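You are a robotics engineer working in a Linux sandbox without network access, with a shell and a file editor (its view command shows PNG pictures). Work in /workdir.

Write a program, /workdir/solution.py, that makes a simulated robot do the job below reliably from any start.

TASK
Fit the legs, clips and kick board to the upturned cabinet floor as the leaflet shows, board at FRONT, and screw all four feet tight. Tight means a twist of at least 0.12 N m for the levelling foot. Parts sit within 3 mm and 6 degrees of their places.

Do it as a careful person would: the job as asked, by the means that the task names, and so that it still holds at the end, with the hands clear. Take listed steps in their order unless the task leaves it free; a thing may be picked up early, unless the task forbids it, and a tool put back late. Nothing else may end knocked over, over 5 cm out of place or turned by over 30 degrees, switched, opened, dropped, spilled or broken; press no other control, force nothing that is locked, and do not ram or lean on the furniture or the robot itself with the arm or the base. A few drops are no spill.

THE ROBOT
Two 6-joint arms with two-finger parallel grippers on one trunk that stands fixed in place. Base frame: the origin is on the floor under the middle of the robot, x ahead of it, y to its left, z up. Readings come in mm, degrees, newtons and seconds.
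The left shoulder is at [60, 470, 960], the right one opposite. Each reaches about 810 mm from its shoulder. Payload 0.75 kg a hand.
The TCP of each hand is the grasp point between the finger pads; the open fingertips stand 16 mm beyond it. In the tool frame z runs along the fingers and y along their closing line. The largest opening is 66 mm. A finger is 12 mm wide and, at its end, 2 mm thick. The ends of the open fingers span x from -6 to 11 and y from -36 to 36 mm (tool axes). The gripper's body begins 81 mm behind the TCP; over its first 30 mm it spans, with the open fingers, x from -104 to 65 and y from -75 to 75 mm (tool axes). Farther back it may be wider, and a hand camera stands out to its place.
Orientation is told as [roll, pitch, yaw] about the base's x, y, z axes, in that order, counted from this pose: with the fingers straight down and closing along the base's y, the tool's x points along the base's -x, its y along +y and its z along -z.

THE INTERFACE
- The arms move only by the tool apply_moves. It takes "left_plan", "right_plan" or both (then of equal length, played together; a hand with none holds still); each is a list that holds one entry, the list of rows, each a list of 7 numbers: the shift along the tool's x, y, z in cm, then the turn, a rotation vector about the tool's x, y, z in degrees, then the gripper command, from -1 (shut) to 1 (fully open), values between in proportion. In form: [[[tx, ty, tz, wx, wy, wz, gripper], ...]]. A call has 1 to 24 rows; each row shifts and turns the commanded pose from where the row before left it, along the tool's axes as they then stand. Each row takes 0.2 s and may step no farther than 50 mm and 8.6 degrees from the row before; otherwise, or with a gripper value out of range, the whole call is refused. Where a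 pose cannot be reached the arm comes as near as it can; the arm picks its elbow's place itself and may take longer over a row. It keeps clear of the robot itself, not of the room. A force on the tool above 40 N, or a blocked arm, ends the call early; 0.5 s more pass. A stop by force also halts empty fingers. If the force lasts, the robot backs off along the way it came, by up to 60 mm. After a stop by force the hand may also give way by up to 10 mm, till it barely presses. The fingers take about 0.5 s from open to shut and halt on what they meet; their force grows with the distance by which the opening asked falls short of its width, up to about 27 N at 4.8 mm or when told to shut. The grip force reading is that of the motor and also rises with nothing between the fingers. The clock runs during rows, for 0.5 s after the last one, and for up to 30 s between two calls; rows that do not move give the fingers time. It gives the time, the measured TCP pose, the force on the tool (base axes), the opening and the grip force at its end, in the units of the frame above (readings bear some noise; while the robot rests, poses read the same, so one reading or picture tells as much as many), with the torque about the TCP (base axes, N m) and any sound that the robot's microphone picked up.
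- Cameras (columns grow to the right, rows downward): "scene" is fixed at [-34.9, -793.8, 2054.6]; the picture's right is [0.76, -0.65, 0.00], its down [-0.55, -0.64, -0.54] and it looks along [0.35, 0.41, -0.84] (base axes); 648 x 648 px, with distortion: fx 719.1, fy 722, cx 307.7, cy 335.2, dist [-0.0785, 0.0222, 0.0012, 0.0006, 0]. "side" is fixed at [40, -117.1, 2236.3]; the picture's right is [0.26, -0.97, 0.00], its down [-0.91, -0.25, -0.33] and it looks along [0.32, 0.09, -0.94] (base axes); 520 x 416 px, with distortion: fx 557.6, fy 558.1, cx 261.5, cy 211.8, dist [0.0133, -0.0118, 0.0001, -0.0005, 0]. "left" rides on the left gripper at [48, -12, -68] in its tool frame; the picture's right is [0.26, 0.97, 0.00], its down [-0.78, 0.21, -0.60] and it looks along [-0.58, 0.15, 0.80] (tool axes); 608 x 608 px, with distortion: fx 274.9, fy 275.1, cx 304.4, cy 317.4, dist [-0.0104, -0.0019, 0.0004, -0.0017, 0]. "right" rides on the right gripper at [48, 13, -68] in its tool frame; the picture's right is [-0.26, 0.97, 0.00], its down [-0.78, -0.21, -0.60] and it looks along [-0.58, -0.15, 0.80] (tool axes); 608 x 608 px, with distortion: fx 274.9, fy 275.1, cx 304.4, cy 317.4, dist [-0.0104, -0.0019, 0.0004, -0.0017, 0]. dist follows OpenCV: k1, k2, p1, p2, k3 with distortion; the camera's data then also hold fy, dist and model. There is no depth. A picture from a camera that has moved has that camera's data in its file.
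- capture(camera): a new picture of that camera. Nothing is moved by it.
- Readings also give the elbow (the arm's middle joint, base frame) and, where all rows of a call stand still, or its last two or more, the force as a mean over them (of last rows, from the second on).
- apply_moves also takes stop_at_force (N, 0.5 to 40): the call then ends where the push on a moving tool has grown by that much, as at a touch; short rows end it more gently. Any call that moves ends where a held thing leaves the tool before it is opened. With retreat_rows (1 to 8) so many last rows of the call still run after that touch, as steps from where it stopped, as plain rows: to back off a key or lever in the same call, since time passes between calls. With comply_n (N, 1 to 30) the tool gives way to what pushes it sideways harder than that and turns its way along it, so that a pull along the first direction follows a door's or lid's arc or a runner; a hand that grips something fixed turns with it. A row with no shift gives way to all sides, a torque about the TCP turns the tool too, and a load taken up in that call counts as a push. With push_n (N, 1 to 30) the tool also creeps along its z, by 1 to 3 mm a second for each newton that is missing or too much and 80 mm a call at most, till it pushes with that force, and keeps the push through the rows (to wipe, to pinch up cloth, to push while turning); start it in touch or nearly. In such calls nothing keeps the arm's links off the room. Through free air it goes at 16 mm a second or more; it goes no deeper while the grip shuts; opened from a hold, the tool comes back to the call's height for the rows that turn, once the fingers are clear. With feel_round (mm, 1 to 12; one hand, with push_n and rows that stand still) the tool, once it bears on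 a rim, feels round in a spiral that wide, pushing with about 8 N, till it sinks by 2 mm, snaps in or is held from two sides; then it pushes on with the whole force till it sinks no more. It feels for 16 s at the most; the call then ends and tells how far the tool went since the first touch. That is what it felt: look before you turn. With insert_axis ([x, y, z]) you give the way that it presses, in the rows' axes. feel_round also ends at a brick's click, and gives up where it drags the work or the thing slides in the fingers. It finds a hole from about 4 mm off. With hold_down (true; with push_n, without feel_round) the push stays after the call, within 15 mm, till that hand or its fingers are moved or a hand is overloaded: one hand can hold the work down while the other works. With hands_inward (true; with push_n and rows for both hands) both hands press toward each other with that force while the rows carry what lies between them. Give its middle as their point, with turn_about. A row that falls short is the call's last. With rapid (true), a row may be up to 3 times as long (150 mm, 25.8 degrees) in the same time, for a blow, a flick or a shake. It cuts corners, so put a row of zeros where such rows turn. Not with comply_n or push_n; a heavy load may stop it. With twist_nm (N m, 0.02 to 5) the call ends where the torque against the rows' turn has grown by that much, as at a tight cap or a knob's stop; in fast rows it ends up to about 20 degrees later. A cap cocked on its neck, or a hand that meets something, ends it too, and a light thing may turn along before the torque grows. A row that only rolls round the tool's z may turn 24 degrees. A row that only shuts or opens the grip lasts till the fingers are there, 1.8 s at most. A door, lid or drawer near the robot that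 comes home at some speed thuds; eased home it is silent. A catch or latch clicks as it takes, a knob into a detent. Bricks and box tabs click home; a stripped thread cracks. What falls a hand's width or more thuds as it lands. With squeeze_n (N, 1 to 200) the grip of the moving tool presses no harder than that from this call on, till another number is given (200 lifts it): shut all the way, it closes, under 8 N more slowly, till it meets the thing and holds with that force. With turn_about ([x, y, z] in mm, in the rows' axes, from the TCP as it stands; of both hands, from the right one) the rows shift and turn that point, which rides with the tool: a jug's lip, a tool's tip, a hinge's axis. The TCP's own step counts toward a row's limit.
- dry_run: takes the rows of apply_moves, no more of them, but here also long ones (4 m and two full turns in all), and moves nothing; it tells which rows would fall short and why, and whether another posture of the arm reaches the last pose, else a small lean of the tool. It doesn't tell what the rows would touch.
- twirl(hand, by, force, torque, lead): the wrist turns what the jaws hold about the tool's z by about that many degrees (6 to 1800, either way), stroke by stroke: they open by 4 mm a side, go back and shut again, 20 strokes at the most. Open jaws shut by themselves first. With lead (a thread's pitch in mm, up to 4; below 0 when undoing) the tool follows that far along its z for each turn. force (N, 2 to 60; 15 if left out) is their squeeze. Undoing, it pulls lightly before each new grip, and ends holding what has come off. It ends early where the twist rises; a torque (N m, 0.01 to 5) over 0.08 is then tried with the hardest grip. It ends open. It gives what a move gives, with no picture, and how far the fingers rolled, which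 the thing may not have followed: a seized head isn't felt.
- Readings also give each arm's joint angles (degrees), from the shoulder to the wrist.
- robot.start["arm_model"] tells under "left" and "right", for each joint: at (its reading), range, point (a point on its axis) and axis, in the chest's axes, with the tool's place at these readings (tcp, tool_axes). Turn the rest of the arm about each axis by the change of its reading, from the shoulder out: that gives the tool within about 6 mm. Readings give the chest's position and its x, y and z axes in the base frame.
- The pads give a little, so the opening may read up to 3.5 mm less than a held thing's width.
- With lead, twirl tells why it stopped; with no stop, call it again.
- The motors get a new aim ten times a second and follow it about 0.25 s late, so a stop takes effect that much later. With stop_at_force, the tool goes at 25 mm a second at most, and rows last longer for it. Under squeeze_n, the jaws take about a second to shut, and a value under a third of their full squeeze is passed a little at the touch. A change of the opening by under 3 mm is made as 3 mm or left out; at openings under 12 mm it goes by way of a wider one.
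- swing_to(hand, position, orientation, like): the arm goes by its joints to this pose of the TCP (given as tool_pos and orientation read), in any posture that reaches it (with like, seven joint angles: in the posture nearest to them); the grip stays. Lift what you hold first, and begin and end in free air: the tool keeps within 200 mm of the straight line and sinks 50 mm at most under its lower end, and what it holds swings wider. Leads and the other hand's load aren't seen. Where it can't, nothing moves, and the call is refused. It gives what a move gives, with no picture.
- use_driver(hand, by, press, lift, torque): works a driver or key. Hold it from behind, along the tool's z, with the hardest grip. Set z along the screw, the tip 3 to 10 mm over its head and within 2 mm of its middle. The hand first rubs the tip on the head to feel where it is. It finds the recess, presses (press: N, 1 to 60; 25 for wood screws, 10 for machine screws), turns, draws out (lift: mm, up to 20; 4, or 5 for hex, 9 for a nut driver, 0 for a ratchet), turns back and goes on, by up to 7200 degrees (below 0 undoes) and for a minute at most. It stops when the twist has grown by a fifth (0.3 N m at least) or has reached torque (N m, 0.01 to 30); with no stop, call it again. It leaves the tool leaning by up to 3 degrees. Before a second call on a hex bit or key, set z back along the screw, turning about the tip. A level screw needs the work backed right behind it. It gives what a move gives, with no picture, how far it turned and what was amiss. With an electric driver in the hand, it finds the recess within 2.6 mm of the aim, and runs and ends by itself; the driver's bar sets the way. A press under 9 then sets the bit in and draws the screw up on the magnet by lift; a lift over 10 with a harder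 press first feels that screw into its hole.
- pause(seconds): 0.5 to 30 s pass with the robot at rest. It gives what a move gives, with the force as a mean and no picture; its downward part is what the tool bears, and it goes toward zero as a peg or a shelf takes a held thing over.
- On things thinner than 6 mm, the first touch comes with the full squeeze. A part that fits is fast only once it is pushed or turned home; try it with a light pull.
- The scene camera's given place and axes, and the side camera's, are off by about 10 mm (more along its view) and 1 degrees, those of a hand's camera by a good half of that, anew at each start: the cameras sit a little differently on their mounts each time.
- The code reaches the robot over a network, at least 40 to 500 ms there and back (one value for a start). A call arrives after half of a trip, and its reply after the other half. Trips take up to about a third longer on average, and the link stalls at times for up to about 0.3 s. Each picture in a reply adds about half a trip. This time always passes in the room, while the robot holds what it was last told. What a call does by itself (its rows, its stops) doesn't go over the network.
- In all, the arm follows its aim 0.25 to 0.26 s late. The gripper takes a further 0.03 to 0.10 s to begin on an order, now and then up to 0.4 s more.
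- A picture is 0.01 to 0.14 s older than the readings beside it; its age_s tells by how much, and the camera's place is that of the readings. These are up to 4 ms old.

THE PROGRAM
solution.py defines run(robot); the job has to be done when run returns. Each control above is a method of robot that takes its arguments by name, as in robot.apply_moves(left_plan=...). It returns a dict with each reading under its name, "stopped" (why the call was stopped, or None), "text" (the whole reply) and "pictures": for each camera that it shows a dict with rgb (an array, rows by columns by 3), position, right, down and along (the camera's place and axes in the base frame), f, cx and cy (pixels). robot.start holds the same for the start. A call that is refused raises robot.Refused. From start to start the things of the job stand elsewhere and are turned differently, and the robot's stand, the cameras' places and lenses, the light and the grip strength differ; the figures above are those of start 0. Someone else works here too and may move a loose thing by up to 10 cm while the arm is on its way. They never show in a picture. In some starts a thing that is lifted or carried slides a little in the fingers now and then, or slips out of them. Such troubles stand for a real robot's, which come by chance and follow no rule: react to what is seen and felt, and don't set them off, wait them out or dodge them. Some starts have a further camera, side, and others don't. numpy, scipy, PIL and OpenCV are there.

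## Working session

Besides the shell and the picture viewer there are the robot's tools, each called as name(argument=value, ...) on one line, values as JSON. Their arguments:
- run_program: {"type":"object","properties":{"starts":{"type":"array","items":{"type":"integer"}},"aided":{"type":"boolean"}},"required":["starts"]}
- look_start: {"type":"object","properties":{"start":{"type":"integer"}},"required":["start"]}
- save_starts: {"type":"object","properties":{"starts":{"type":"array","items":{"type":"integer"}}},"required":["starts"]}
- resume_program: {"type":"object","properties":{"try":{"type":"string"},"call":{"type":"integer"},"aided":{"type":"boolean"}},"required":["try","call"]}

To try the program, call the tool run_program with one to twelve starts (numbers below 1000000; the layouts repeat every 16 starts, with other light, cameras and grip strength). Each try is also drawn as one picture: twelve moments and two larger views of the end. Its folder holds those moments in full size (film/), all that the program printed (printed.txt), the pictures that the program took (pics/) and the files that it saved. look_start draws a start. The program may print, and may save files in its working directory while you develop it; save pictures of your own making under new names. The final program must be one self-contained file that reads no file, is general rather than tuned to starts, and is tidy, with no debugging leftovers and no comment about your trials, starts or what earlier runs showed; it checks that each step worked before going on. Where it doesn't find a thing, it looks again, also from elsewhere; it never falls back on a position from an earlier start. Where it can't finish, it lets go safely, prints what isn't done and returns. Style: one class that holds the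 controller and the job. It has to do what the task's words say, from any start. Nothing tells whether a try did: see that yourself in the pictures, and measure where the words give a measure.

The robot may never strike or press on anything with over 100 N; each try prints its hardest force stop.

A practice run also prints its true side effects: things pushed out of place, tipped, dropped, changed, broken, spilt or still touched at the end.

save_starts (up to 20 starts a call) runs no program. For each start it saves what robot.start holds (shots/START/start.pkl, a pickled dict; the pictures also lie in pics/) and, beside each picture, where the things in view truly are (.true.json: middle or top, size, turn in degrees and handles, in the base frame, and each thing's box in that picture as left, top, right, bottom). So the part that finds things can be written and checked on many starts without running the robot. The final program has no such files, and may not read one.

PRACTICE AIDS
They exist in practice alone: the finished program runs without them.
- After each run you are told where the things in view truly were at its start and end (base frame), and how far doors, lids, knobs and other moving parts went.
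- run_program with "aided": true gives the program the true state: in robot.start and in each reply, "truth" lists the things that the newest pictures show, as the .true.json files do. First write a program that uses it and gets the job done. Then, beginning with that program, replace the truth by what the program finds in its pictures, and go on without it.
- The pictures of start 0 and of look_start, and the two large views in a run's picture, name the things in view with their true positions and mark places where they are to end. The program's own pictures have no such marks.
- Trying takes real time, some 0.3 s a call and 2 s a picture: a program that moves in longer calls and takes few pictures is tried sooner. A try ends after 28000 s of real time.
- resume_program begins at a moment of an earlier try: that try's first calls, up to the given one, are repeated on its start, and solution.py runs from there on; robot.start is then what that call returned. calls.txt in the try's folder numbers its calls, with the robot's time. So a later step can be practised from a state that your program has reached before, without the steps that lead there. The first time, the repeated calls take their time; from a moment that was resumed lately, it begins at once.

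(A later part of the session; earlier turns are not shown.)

```bash
cd /workdir; cat src/60_seeing.py
```

```text
    # ------------------------------------------------------------ seeing

    def capture(self, arm):
        view = read_picture(self.robot.capture(camera=arm.side)['pictures'][arm.side])
        view.read, view.opening = view.told @ inv(arm.told_mount), self.width(arm)
        return view

    def camera(self, arm):
        return self.pose_of(arm) @ arm.mount

    def scene(self, arm, things=None):
        back = inv(self.camera(arm))
        return [(thing.kind, back @ self.pose_of(thing)) for thing in (self.things if things is None else things)]

    def outline(self, arm, view, thing):
        """The thing's pose in the camera and its visible edges."""
        others = [other for other in self.things if other is not thing and (other.fitted or not other.doubt)]
        scene = self.scene(arm, [thing] + others) + [('table', inv(self.camera(arm)) @ pose((0, 0, TABLE_Z)))]
        return scene[0][1], contour(view, scene, 0)

    def correct(self, arm, view, chosen):
        """Moves all poses until the outlines of the chosen things fit, and notes how well they do."""
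        size = len(self.covariance)
        change, spread, visible = np.zeros(size), self.covariance, []
        for thing in chosen:
            T, outline = self.outline(arm, view, thing)
            thing.points = 0
            if len(outline.points) < FEW_POINTS:
                continue
            J, E = twist_rows(edge_rows(view, T, outline, 1), T), self.errors_between(thing, arm)
            visible.append(Record(thing=thing, errors=E))
            S = E @ spread @ E.T
            if np.mean((J @ S * J).sum(1)) > 1.5 ** 2:
                step, support = align(view, T, outline, 2 * S)
                if support > 0.25:
                    A = 30 * J.T @ J / len(J)
                    gain = spread @ E.T @ np.linalg.solve(np.eye(6) + A @ S, A)
                    self.nudge(gain @ step)
                    change, spread = change + gain @ step, spread - gain @ E @ spread
        for k, reach in enumerate((4, 4, 3, 2.5, 2.5, 2.5)):
            information, pull = np.zeros((size, size)), np.zeros(size)
            for item, (_, T) in zip(visible, self.scene(arm, [item.thing for item in visible])):
                if k % 3 == 0:
                    item.outline, item.thing.points = self.outline(arm, view, item.thing)[1], 0
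                if len(item.outline.points) >= FEW_POINTS:
                    rows, E = edge_rows(view, T, item.outline, reach), item.errors
                    J = twist_rows(rows, T)
                    weighted = J.T * rows.weight * EDGE_WEIGHT
                    limit = np.linalg.inv(np.eye(6) + weighted @ J * SHAPE_SPREAD ** 2)
                    information += E.T @ limit @ weighted @ J @ E
                    pull -= E.T @ limit @ weighted @ rows.miss
                    item.thing.share, item.thing.points = rows.fits.mean(), len(J)
            spread = np.linalg.solve(np.eye(size) + self.covariance @ information, self.covariance)
            step = spread @ (pull + information @ change) - change
            self.nudge(step)
            change += step
        self.covariance = (spread + spread.T) / 2

    def fit(self, arm, view):
        """Corrects the filter by a picture, leaving out the things that don't fit it."""
        before, chosen, poor = self.snapshot(), self.things, []
        while True:
            self.correct(arm, view, chosen)
            worse = [(thing, thing.share, thing.points) for thing in chosen if self.missed(thing)]
            if not worse:
                return
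            chosen, poor = [thing for thing in chosen if self.seen(thing)], poor + worse
            self.restore(before)
            for thing in self.things:
                thing.points = 0
            for thing, share, points in poor:
                thing.share, thing.points = share, points

    def seen(self, thing):
        return thing.points > 0 and thing.share >= POOR_FIT

    def missed(self, thing):
        return thing.points > 0 and thing.share < POOR_FIT

    def merit(self, arm, view, thing):
        """Edge points that fit count for a pose, and those that don't count against it."""
        T, outline = self.outline(arm, view, thing)
        return (edge_rows(view, T, outline, 2.5).fits - 0.6).sum() if len(outline.points) else 0.0

    def best_turn(self, arm, view, thing):
        """Adds up, look by look, how well a part's edges fit at each turn about its own axis;
        gives the turn at which they fit clearly better, else 0."""
        start, angles, votes = thing.local, SPINS[thing.kind], thing.votes
        for k, angle in enumerate(angles):
            thing.local = start @ upright((0, 0, 0), angle)
            votes[k] += self.merit(arm, view, thing)
        thing.local = start
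        votes[:] = np.maximum(votes - votes.max(), -15)
        return wrapped(angles[np.argmax(votes)], PARTS[thing.kind].period) if votes[0] < -2 else 0

    def floor(self):
        """The height of the table or the panel at each cell of the grid."""
        height = np.full(GRID.shape[:2], TABLE_Z)
        for panel in self.all_of('panel'):
            local = apply(inv(self.pose_of(panel)), np.dstack([GRID, height]))
            height[(np.abs(local[..., :2]) < BOUNDS['panel'].high[:2]).all(2)] += PANEL_TOP
        return height

    def try_seed(self, arm, view, kind, T):
        """Adds a thing near pose T if its outline fits the picture there; a first board has a rest."""
        before, board, fallen = self.snapshot(), kind == 'board', self.may_have_fallen(kind, T[:2, 3])
        thing = self.new_thing(kind, inv(self.pose_of(arm)) @ T, (3, 7 if board else 3, 3, 5, 5, 4), arm)
        self.loosen(thing, (0, 0, 25, 0, 0, 0), facing(T[:3, 3], self.camera(arm)[:3, 3]))
        self.loosen(thing, np.multiply((3, 3, 0, 0, 0, 8), not stands(T)))
        self.reparent(thing, None)
        self.lay(thing, T, 6 if board else 0.05)
        new = [thing]
        if board and not self.all_of('rest'):
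            new.append(self.new_thing('rest', pose((0, 0, -REST_HEIGHT)), (1, 2, 0.1, 0, 0, 0.5), thing))
            self.reparent(new[1], None)
            self.constrain(new[1], lambda U: [U[2, 3] - TABLE_Z], [0.1])
        prior = self.snapshot()
        self.correct(arm, view, new)
        turn = kind in SPINS and thing.points and thing.share > 0.25 and self.best_turn(arm, view, thing)
        if turn:
            turn += yaw_of(inv(T) @ thing.local)
            self.restore(prior)
            self.turn(thing, turn)
            self.correct(arm, view, new)
        for _ in range(2 * (fallen and thing.share > 0.3)):
            flat, merit = self.snapshot(), self.merit(arm, view, thing)
            self.loosen(thing, LEANING)
            self.correct(arm, view, [thing])
            if self.merit(arm, view, thing) < merit + 0.15 * max(thing.points, 60):
                self.restore(flat)
                break
        log('    seed', kind, T[:2, 3], thing.share, thing.points)
        found = self.pose_of(thing)
        needed = GOOD_FIT + 0.1 * sum(np.linalg.norm(found[:3, 3] - other[:3, 3]) < 20
                                      and found[:3, 2] @ other[:3, 2] > 0.8 for other in self.disproved)
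        if thing.points >= 50 and thing.share > needed and (kind != 'foot' or self.like_foot(arm, view, thing)):
            thing.trust = thing.share
            return thing
        self.restore(before)

    def rating(self, arm, view, kind, T):
        """How well such a thing would fit the picture near pose T."""
        before = self.snapshot()
        thing = self.may_stand(kind, T) and self.try_seed(arm, view, kind, T)
        self.restore(before)
        return (thing.share - 0.6) * thing.points if thing else 0

    def like_foot(self, arm, view, foot):
        """A foot's top is plain, but for the hollow that shows when it stands on its head."""
        T = self.pose_of(foot)
        top = np.vstack([ring(radius, [FOOT_HEIGHT * stands(T)], radius // 2 + 3) for radius in (3, 10, 17)])
        return abs(T[2, 2]) < 0.7 or is_plain(view, apply(inv(self.camera(arm)) @ T, top)) == stands(T)

    def map_table(self, view, camera):
        """Notes where the table shows; gives how much each pixel looks like each material."""
        likeness = likenesses(view, camera)
        self.bare |= on_grid(view, camera, likeness['table'], TABLE_Z, 0) > 0.7
        return likeness

    def find(self, arm, view, kinds):
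        """Looks for more things of these kinds; each takes the place of one that was missed."""
        likeness = self.map_table(view, self.camera(arm))
        for kind in kinds:
            poses = list(self.candidates(arm, view, likeness, kind))
            if not all(map(stands, poses)):
                poses.sort(key=lambda T: -self.rating(arm, view, kind, T))
            for T in poses:
                if sum(thing.doubt == 0 for thing in self.all_of(kind)) >= COUNTS[kind] + (COUNTS[kind] > 1):
                    break
                thing = self.may_stand(kind, T) and self.try_seed(arm, view, kind, T)
                if thing:
                    self.welcome(thing)

    def suggested(self, arm, view, likeness, kind, stance):
        """The poses in this stance at which the colours suggest one more such thing."""
        known = [thing for thing in self.things if thing.doubt == 0 and (thing.kind != 'panel' or kind == 'board')]
        leaflets = [('leaflet', T @ LEAFLET) for _, T in self.scene(arm, self.all_of('panel'))]
        mask = covered(view, self.scene(arm, known) + leaflets) & (kind != 'panel')
        masked = {material: np.where(mask, UNSEEN, image) for material, image in likeness.items()}
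        floor = np.full(GRID.shape[:2], TABLE_Z) if kind in ('panel', 'board') else self.floor()
        return seeds(view, self.camera(arm), masked, kind, floor, stance)[:COUNTS[kind] + 2]

    def candidates(self, arm, view, likeness, kind):
        """Poses at which to try such a thing: standing, and after a setback also at its empty seats
        and fallen near where one was lost."""
        for T in self.suggested(arm, view, likeness, kind, np.eye(4)):
            yield raised(T, REST_HEIGHT * (kind == 'board'))
        for step in self.steps:
            if step.failures and step.kind == kind and step.thing is None and self.all_of('panel'):
                yield self.pose_of(self.panel) @ step.place
        for stance in FALLEN[kind].poses if kind in FALLEN and self.may_have_fallen(kind, self.lost_at) else ():
            for T in self.suggested(arm, view, likeness, kind, stance):
                if self.may_have_fallen(kind, T[:2, 3]):
                    yield T
                    yield T @ inv(stance) @ upright((0, 0, 0), 180) @ stance

    def may_have_fallen(self, kind, place):
        return (kind in PARTS and kind in self.lacking() and any(step.failures for step in self.steps)
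                and np.linalg.norm(place - self.lost_at) < 400)

    def may_stand(self, kind, T):
        """Whether a thing can be there: not inside another one, and over the table, whose far
        part may be lost in glare."""
        middle = apply(T, [(0, 0, 30 if T[2, 3] > TABLE_Z + PANEL_TOP + 2 and stands(T) else 12)])
        inside = [gaps(thing.kind, self.pose_of(thing), middle)[0] < 8 for thing in self.things
                  if thing.doubt == 0 and thing.kind != 'rest' and (thing.kind == kind or not thing.fitted)]
        margin = max(cv2.pointPolygonTest(self.table(), (middle[0, 0] - back, middle[0, 1]), True) for back in (0, 150))
        return kind == 'panel' or (margin > -10 or kind == 'clip') and not any(inside)

    def welcome(self, thing):
        """Lets a newly found thing replace the nearest one of its kind that was missed."""
        T = self.pose_of(thing)
        rivals = sorted(((np.linalg.norm(self.pose_of(other)[:2, 3] - T[:2, 3]), k, other)
                         for k, other in enumerate(self.all_of(thing.kind)) if other.doubt and not other.fitted))
        if rivals and (rivals[0][0] < 30 or len(self.all_of(thing.kind)) > COUNTS[thing.kind]):
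            for child in self.things:
                if child.parent is rivals[0][2]:
                    child.parent = thing
            self.forget(rivals[0][2])

    def reconsider(self, arm, view, prior, thing, gain, change):
        """Fits the picture anew after a change to the prior, which stays if the thing gains that much."""
        unchanged, merit = self.snapshot(), self.merit(arm, view, thing)
        self.restore(prior)
        change()
        changed = self.snapshot()
        self.fit(arm, view)
        log('    again', thing.kind, gain, merit, self.merit(arm, view, thing), thing.share)
        if self.seen(thing) and thing.share > 0.55 and self.merit(arm, view, thing) > merit + gain:
            return changed
        self.restore(unchanged)
        return prior

    def possible_moves(self, arm, thing):
        """How the thing may have moved, each after the share of fitting points below which that is
        tried and the share that it must gain."""
        loosen, sag = partial(self.loosen, thing), partial(self.sag, thing)
        if thing is arm.held:
            return [(0.85, 0.1, partial(sag, 0)), (0.55, 0.3, partial(loosen, SLID, self.pose_of(arm))),
                    (0.55, 0.3, partial(sag, 20)), (0.55, 0.3, partial(sag, 40))]
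        knocked = thing.kind in PARTS and any(step.failures for step in self.steps)
        return [(GOOD_FIT, 0.15, partial(loosen, PUSHED))] + [(0.55, 0.3, partial(loosen, LEANING))] * knocked

    def study(self, arm, view, search=()):
        """Takes in a picture: follows the things that moved a little and looks for those that are gone."""
        self.moved_to(arm, view.read)
        hide_fingers(view, arm.mount, view.opening)
        loose = [thing for thing in self.things if not thing.fitted]
        for thing in loose:
            self.loosen(thing, *((HELD, self.pose_of(arm)) if thing is arm.held else (AT_REST,)))
        prior = self.snapshot()
        self.fit(arm, view)
        for thing in loose:
            sure = thing.kind != 'leg' and thing is arm.held or thing.kind == 'clip' and thing.share > 0.85
            if thing.kind in SPINS and thing.points and not sure:
                turn = self.best_turn(arm, view, thing)
                if turn:
                    prior = self.reconsider(arm, view, prior, thing, -1, partial(self.turn, thing, turn))
            for share, gain, move in self.possible_moves(arm, thing):
                if thing.points >= 30 and thing.share < share:
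                    prior = self.reconsider(arm, view, prior, thing, gain * max(thing.points, 45), move)
        for thing in self.things:
            if self.seen(thing):
                thing.doubt = 0
                thing.trust += min(thing.points / 200, 0.4) * (thing.share - thing.trust)
            elif thing.points >= 40 and np.linalg.norm(self.scene(arm, [thing])[0][1][:3, 3]) < 330:
                thing.doubt, self.lost_at = thing.doubt + 1, self.pose_of(thing)[:2, 3]
        gone = {thing.kind for thing in loose if thing.doubt and thing.points and thing is not arm.held}
        kinds = [kind for kind in COUNTS if kind in gone or kind in search]
        if kinds:
            self.find(arm, view, kinds)
        for thing in loose:
            if thing.doubt > 3 and thing.kind in PARTS and thing is not arm.held:
                self.forget(thing)
        view.slopes.clear()

    def look(self, arm, search=(), at_panel=False):
        """Takes in a new picture. No plan holds if the panel has moved far, or is missed where it matters."""
        before = apply(self.pose_of(self.panel), HULLS['panel'])
        self.study(arm, self.capture(arm), search)
        moved = np.abs(apply(self.pose_of(self.panel), HULLS['panel']) - before).max()
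        if moved > 15 or at_panel and self.panel.doubt:
            raise Setback('the panel is not where it was')
```

```bash
cd /workdir; python3 mont.py runs/028_start1009 5 0.5 278 281 696 709 711 720 722 725 733 738 744 750 755 760 766 773 780 787 791 803 805 816 823 831 836
```

```text
(no output)
```

View /workdir/v/a.png

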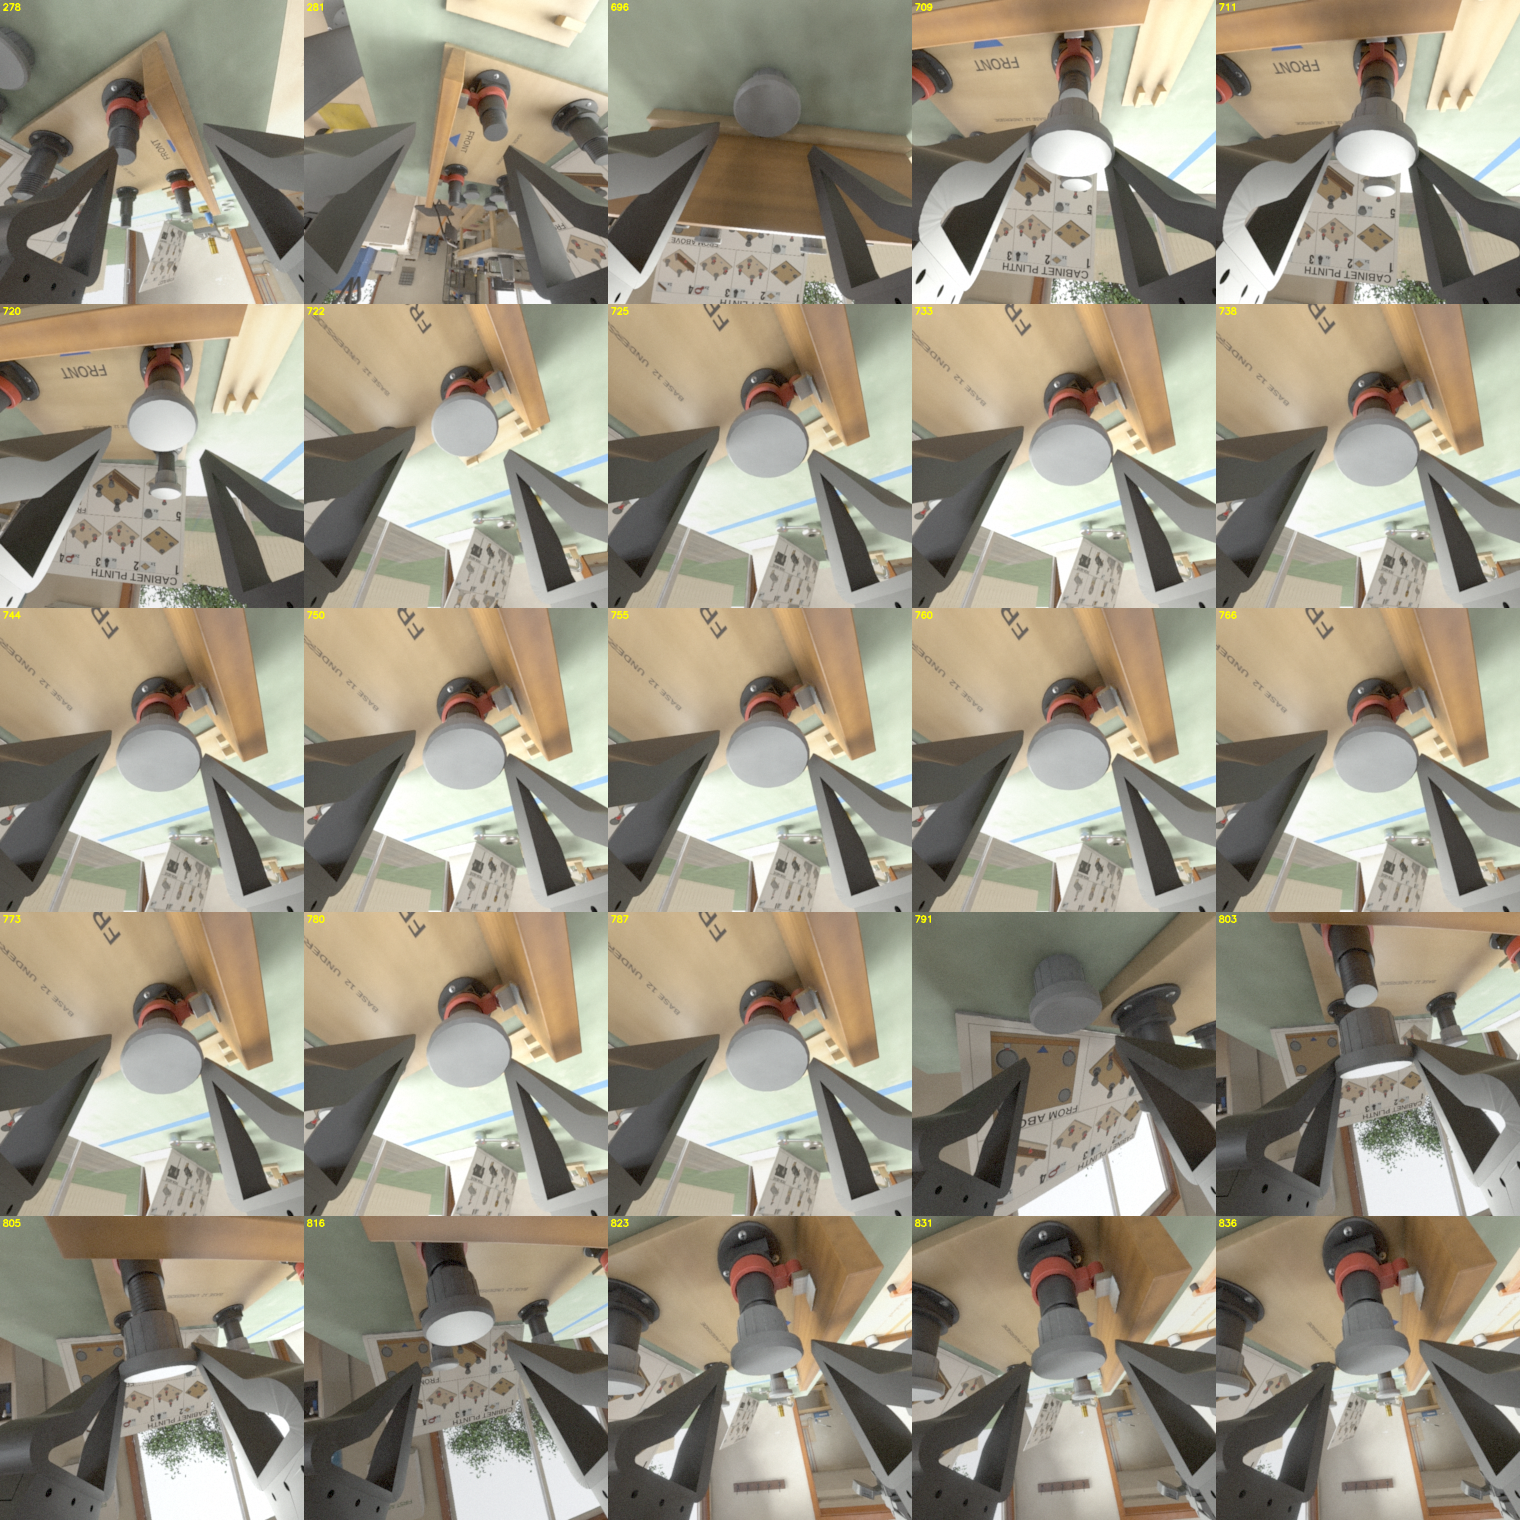

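```bash
cd /workdir; python3 mont.py runs/028_start1009 5 0.5 844 864 885 904 915 921 926 933 940 945 952 957 962 965 968 972 974 976 978 980; tail -75 runs/028_start1009/calls.txt | tr '\n' ';'
```

```text
858 2298.8 s apply_moves;859 2301.6 s apply_moves;860 2302.4 s swing_to;861 2305.2 s apply_moves;862 2305.3 s capture;863 2309.8 s apply_moves;864 2311.8 s apply_moves;865 2314.6 s apply_moves;866 2317.4 s apply_moves;867 2318.3 s swing_to;868 2321.1 s apply_moves;869 2321.2 s capture;870 2325.7 s apply_moves;871 2327.7 s apply_moves;872 2330.1 s apply_moves;873 2332.9 s apply_moves;874 2333.8 s swing_to;875 2336.6 s apply_moves;876 2336.6 s capture;877 2341.1 s apply_moves;878 2344.0 s apply_moves;879 2344.8 s swing_to;880 2347.7 s apply_moves;881 2347.7 s capture;882 2351.6 s apply_moves;883 2353.7 s apply_moves;884 2356.1 s apply_moves;885 2358.9 s apply_moves;886 2359.7 s swing_to;887 2362.5 s apply_moves;888 2362.6 s capture;889 2367.2 s apply_moves;890 2372.6 s apply_moves;891 2376.0 s apply_moves;892 2376.1 s capture;893 2381.1 s apply_moves;894 2384.0 s apply_moves;895 2384.8 s swing_to;896 2387.7 s apply_moves;897 2387.8 s capture;898 2392.2 s apply_moves;899 2395.9 s apply_moves;900 2396.0 s capture;901 2411.1 s apply_moves;902 2414.9 s apply_moves;903 2415.0 s capture;904 2420.8 s apply_moves;905 2422.0 s apply_moves;906 2426.0 s apply_moves;907 2426.1 s capture;908 2432.7 s apply_moves;909 2432.8 s capture;910 2442.2 s apply_moves;911 2442.3 s capture;912 2447.2 s apply_moves;913 2447.3 s capture;914 2452.6 s apply_moves;915 2452.6 s capture;916 2456.4 s apply_moves;917 2457.8 s apply_moves;918 2459.0 s apply_moves;919 2460.2 s apply_moves;920 2461.5 s apply_moves;921 2462.7 s apply_moves;922 2464.0 s apply_moves;923 2465.2 s apply_moves;924 2466.4 s apply_moves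;925 2467.6 s apply_moves;926 2468.9 s apply_moves;927 2470.1 s apply_moves;928 2471.3 s apply_moves;929 2472.6 s apply_moves;930 2473.8 s apply_moves;931 2475.0 s apply_moves;932 2478.8 s apply_moves;
```

View /workdir/v/a.png

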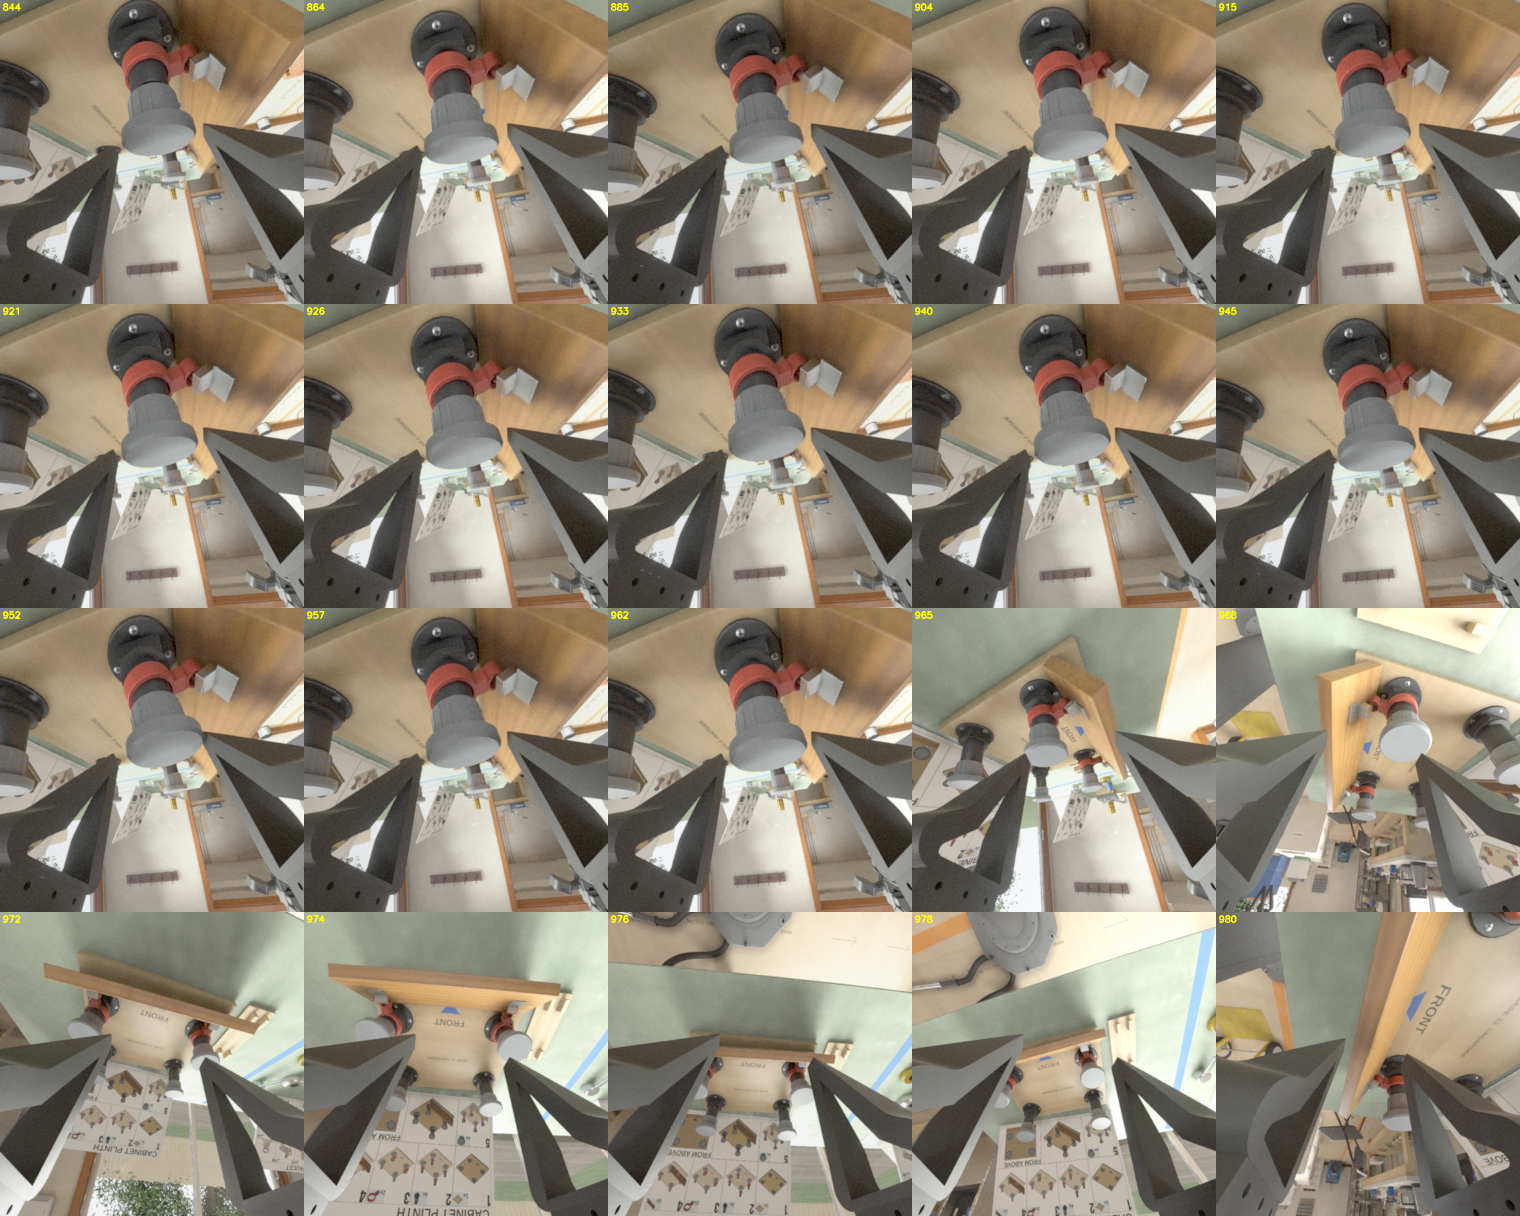

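```bash
cd /workdir; python3 mont.py runs/028_start1009 3 0.85 818 823 831 836 840 844; sed -n 765,812p runs/028_start1009/calls.txt | tr '\n' ';'; cat runs/028_start1009/pics/840_right.json; grep -n "capture" runs/028_start1009/calls.txt | wc -l;  ls runs/028_start1009/pics/*.png | wc -l
```

```text
765 2012.8 s apply_moves;766 2015.3 s apply_moves;767 2020.4 s apply_moves;768 2025.2 s apply_moves;769 2025.3 s capture;770 2028.7 s apply_moves;771 2031.3 s apply_moves;772 2036.3 s apply_moves;773 2041.2 s apply_moves;774 2041.3 s capture;775 2045.3 s apply_moves;776 2050.7 s apply_moves;777 2055.6 s apply_moves;778 2055.6 s capture;779 2059.6 s apply_moves;780 2063.9 s apply_moves;781 2069.0 s apply_moves;782 2069.1 s capture;783 2074.7 s apply_moves;784 2076.7 s apply_moves;785 2078.7 s apply_moves;786 2081.5 s apply_moves;787 2086.2 s apply_moves;788 2091.0 s apply_moves;789 2091.1 s capture;790 2095.3 s apply_moves;791 2097.3 s apply_moves;792 2099.3 s apply_moves;793 2102.1 s apply_moves;794 2107.1 s apply_moves;795 2112.0 s apply_moves;796 2112.1 s capture;797 2116.7 s apply_moves;798 2118.7 s apply_moves;799 2121.2 s apply_moves;800 2126.3 s apply_moves;801 2131.1 s apply_moves;802 2131.2 s capture;803 2135.2 s apply_moves;804 2137.8 s apply_moves;805 2142.9 s apply_moves;806 2147.8 s apply_moves;807 2147.8 s capture;808 2151.9 s apply_moves;809 2153.9 s apply_moves;810 2156.5 s apply_moves;811 2161.9 s apply_moves;812 2166.8 s apply_moves;{"position": [506.6, -99.6, 907.1], "right": [-0.9826, 0.1621, 0.0913], "down": [0.1422, 0.339, 0.93], "along": [0.1198, 0.9268, -0.3561], "f": 274.9, "cx": 304.4, "cy": 317.4, "fy": 275.1, "dist": [-0.0104, -0.0019, 0.0004, -0.0017, 0], "model": "radial", "age_s": 0.118}206
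210
```

View /workdir/v/a.png

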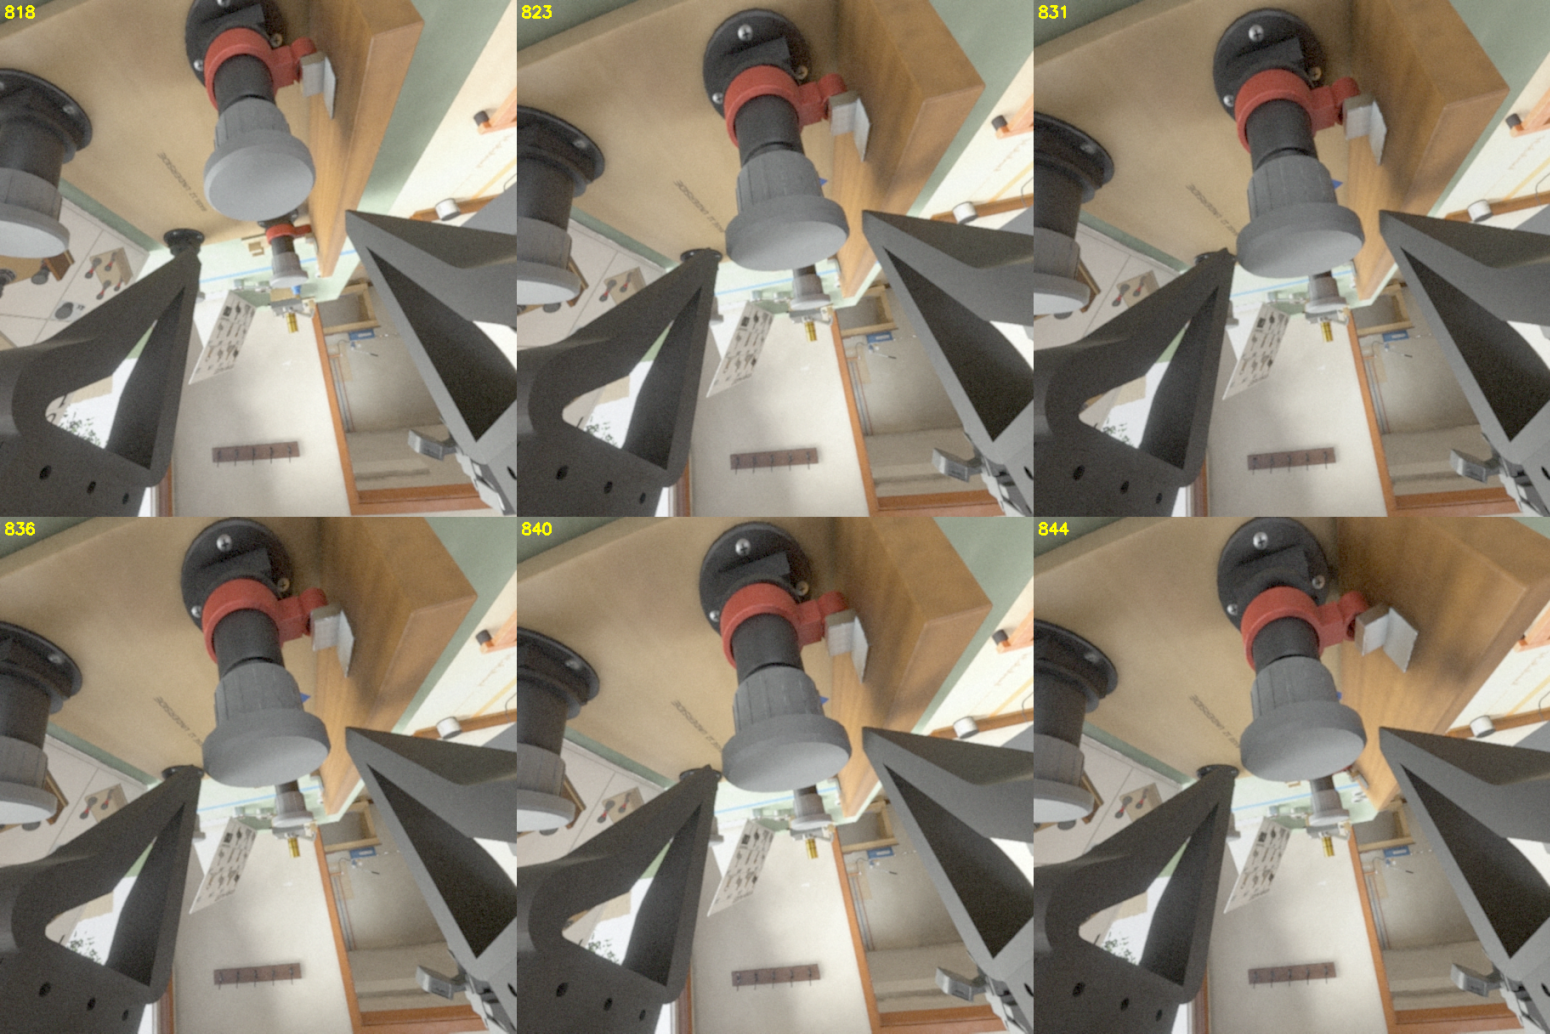

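```bash
cd /workdir; ls dev; cat dev/t7.py; cat build.sh; cat dev/wrap.py; cat dev/kick.py; cat dev/rec.py
```

```text
b2.py
b3.py
b5.py
b5s.py
base.py
bench.py
bench0.py
bench2.py
col.py
doubts.py
draw.py
drop.py
e1.py
e2.py
e3.py
endoff.py
err1.py
fing.py
fr.py
fr2.py
fr3.py
fr4.py
fs.py
full.py
geo1.py
geo2.py
geo3.py
geo4.py
kick.py
kin.py
lifts.py
m1.py
m2.py
m3.py
m4.py
m5.py
m6.py
measure.py
mem.py
off.py
pairs.py
pairs2.py
reach.py
rec.py
res.py
scat.py
screws.py
slides.py
stops.py
strict.py
t1.py
t10.py
t11.py
t12.py
t13.py
t14.py
t15.py
t16.py
t17.py
t18.py
t2.py
t20.py
t3.py
t4.py
t5.py
t6.py
t7.py
t8.py
t9.py
tab.py
tab2.py
u1.py
u2.py
u3.py
undo.py
vis0.py
w44.py
w50.py
wrap.py
x1.py
x2.py
x3.py
x4.py
x5.py
x6.py
x7.py
zoom.py
exec(open('/workdir/dev/off.py').read())
def log(*a): pass
L=load('runs/007_start1')
def desc(f,p,th):
    T=f.pose_of(th)@p.grip; S=None if p.spot is None else inv(f.pose_of(f.panel))@p.spot
    return f"{p.arm.side[0]}{'H' if p.grip[2,3]>65 and th.kind=='leg' else ''}{np.degrees(np.arccos(-T[2,2])):.0f}/{p.cost:.0f}"+('' if S is None else '>(%.0f,%.0f%s,%.0f)'%(*S[:2,3],'T' if S[2,3]<5 else '',yaw_of(S)))
def setup(n):
    f=Fitter(Fake(L))
    for k,T,_ in start_truth(n): f.new_thing(k,T,np.ones(6))
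    ys=[t.local[1,3] for t in f.things]; x0=380 if n==14 else 330
    f.bare[:]=(GRID[...,0]>x0)&(GRID[...,0]<760)&(GRID[...,1]>min(ys)-30)&(GRID[...,1]<max(ys)+50)
    return f
if __name__=='__main__':
  for n in map(int,sys.argv[1:]):
    f=setup(n); t0=time.time(); P=f.pose_of(f.panel); out=[]
    for step in f.steps:
        s=''; goal=P@step.place
        try:
            for _ in range(4):
                th,p=f.choose(step); s+=desc(f,p,th)+' '
                if p.spot is None: break
                th.local=p.spot
        except Setback: s+='NONE'; th=[t for t in f.all_of(step.kind) if not t.fitted][0]
        th.local=step.place; th.parent=f.panel; th.fitted=True
        if step.kind=='foot':
            p=f.plan_strokes(th); s+='S:NONE' if p.cost==np.inf else f'S:{p.arm.side[0]}{np.degrees(np.arccos(-p.grip[2,2])):.0f}x{p.span}/{p.cost:.0f}'; th.local=raised(step.place,-9.5)
        out.append(step.kind[0]+':'+s)
    print(n,P[:2,3],f'{time.time()-t0:.0f}s','|'.join(out),flush=True)
#!/bin/bash
# build.sh            -> the final program;   build.sh dev/a.py dev/b.py -> with development files appended
cd /workdir; cat src/*.py "$@" > solution.py; python3 -m py_compile solution.py && wc -l solution.py

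# ---- development: logging, checkpoints, drawings
import gzip
LOG = open('debug.txt', 'w'); R = None
def log(*a):
    print(f'[{R.n}]' if R else '', *[round(float(x), 2) if isinstance(x, (float, np.floating)) else x for x in a], file=LOG, flush=True)
exec(open('/workdir/dev/draw.py').read())
def state_of(f): return {k: v for k, v in f.__dict__.items() if k != 'robot'}
_study = Fitter.study; _capture = Fitter.capture
def capture(self, arm):
    v = _capture(self, arm); v.n = R.n; return v
def study(self, arm, view, search=()):
    os.makedirs('st', exist_ok=True)
    with gzip.open(f'st/{view.n:04d}.pkl.gz', 'wb', 1) as o: pickle.dump((state_of(self), arm.side, view.read, view.opening, list(search)), o)
    t0 = time.process_time(); _study(self, arm, view, search)
    log('  look', view.n, arm.side, f'{time.process_time() - t0:.1f}s', ' '.join(f'{t.kind[:2]}{i}{"H" if t is arm.held else ""}:{t.share:.2f}/{t.points}{"?" * t.doubt}' for i, t in enumerate(self.things) if t.points or t.doubt))
    if arm.held: log('       in hand', untwist(arm.held.local))
    cv2.imwrite(f'st/fit_{view.n:04d}_0.jpg', drawn(self, arm, view, 1.5, str(view.n))[:800], [1, 88])
Fitter.study = study; Fitter.capture = capture
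def checkpoint(f, name):
    name = name.replace(' ', '_')
    pickle.dump((R.n, state_of(f)), open(f'cp_{R.n:04d}_{name}.pkl', 'wb')); log('CHECKPOINT', name, 'call', R.n, 'time', f.reading['time'])
    R.save()
_assemble = Fitter.assemble
def assemble(self):
    try: _assemble(self)
    except Exception: log(traceback.format_exc()); raise
Fitter.assemble = assemble
def begin(robot):
    global R
    R = Recorder(robot)
    if robot.start['time'] > 0.5:
        f = Fitter.__new__(Fitter); R.n, d = pickle.load(open(open('/workdir/resume.txt').read().strip(), 'rb')); f.__dict__.update(d); f.robot = R; f.surveyed = True
        log('resumed', f.reading['time'], robot.start['time'])
    else:
        f = Fitter(R)
    return f
def run(robot):
    f = begin(robot)
    try:
        f.work()
    except Exception:
        log(traceback.format_exc()); print(traceback.format_exc()[-600:])
    finally:
        R.save()
        print('calls', R.n, 'time', f.reading['time'], 'undone', [s.name for s in f.steps if not s.done], 'failures', sum(s.failures for s in f.steps))

# ---- development: the belief about the panel is displaced now and then, as if the panel had been moved
_lift = Fitter.lift; KICKS = {}
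def lift(self, arm):
    if not KICKS:
        KICKS['rng'] = np.random.default_rng(int(abs(self.robot.start['left_tool_pos'][0]) * 10)); KICKS['n'] = 0
        KICKS['at'] = {int(KICKS['rng'].integers(1, 6)), int(KICKS['rng'].integers(6, 13))}
    _lift(self, arm); KICKS['n'] += 1; rng = KICKS['rng']
    if KICKS['n'] in KICKS['at']:
        a = rng.uniform(0, 2 * np.pi); d = rng.uniform(25, 90)
        k = upright((d * np.cos(a), 0.6 * d * np.sin(a), 0), rng.uniform(-10, 10)); self.panel.local = self.panel.local @ k
        log('!! KICK', untwist(k), arm.held.kind)
Fitter.lift = lift


# ======================================================================== development only
import pickle, time, traceback, sys, os
np.set_printoptions(precision=2, suppress=True, linewidth=200)


class Recorder:
    """Passes calls on to the robot and keeps the replies (without pixels)."""
    def __init__(s, robot):
        s.r = robot; s.Refused = robot.Refused; s.start = robot.start; s.n = 0
        s.log = [dict(name='start', args={}, reply=s.strip(robot.start))]
        s.truth = robot.start.get('truth')
    def strip(s, r):
        r = dict(r); r['pictures'] = {c: {k: v for k, v in p.items() if k != 'rgb'} for c, p in r.get('pictures', {}).items()}
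        return r
    def __getattr__(s, name):
        def call(**k):
            s.n += 1
            try: r = getattr(s.r, name)(**k)
            except s.Refused as e:
                log('!! refused', name, e); s.log.append(dict(name=name, args=k, refused=str(e))); raise
            s.log.append(dict(name=name, args=k, reply=s.strip(r)))
            if r.get('truth'): s.truth = r['truth']
            if r.get('stopped'): log('!! stopped:', r['stopped'])
            for key in r:
                if 'reach' in key or 'sound' in key or 'heard' in key: log('!!', key, r[key])
            return r
        return call
    def save(s): pickle.dump(s.log, open('log.pkl', 'wb'))
```

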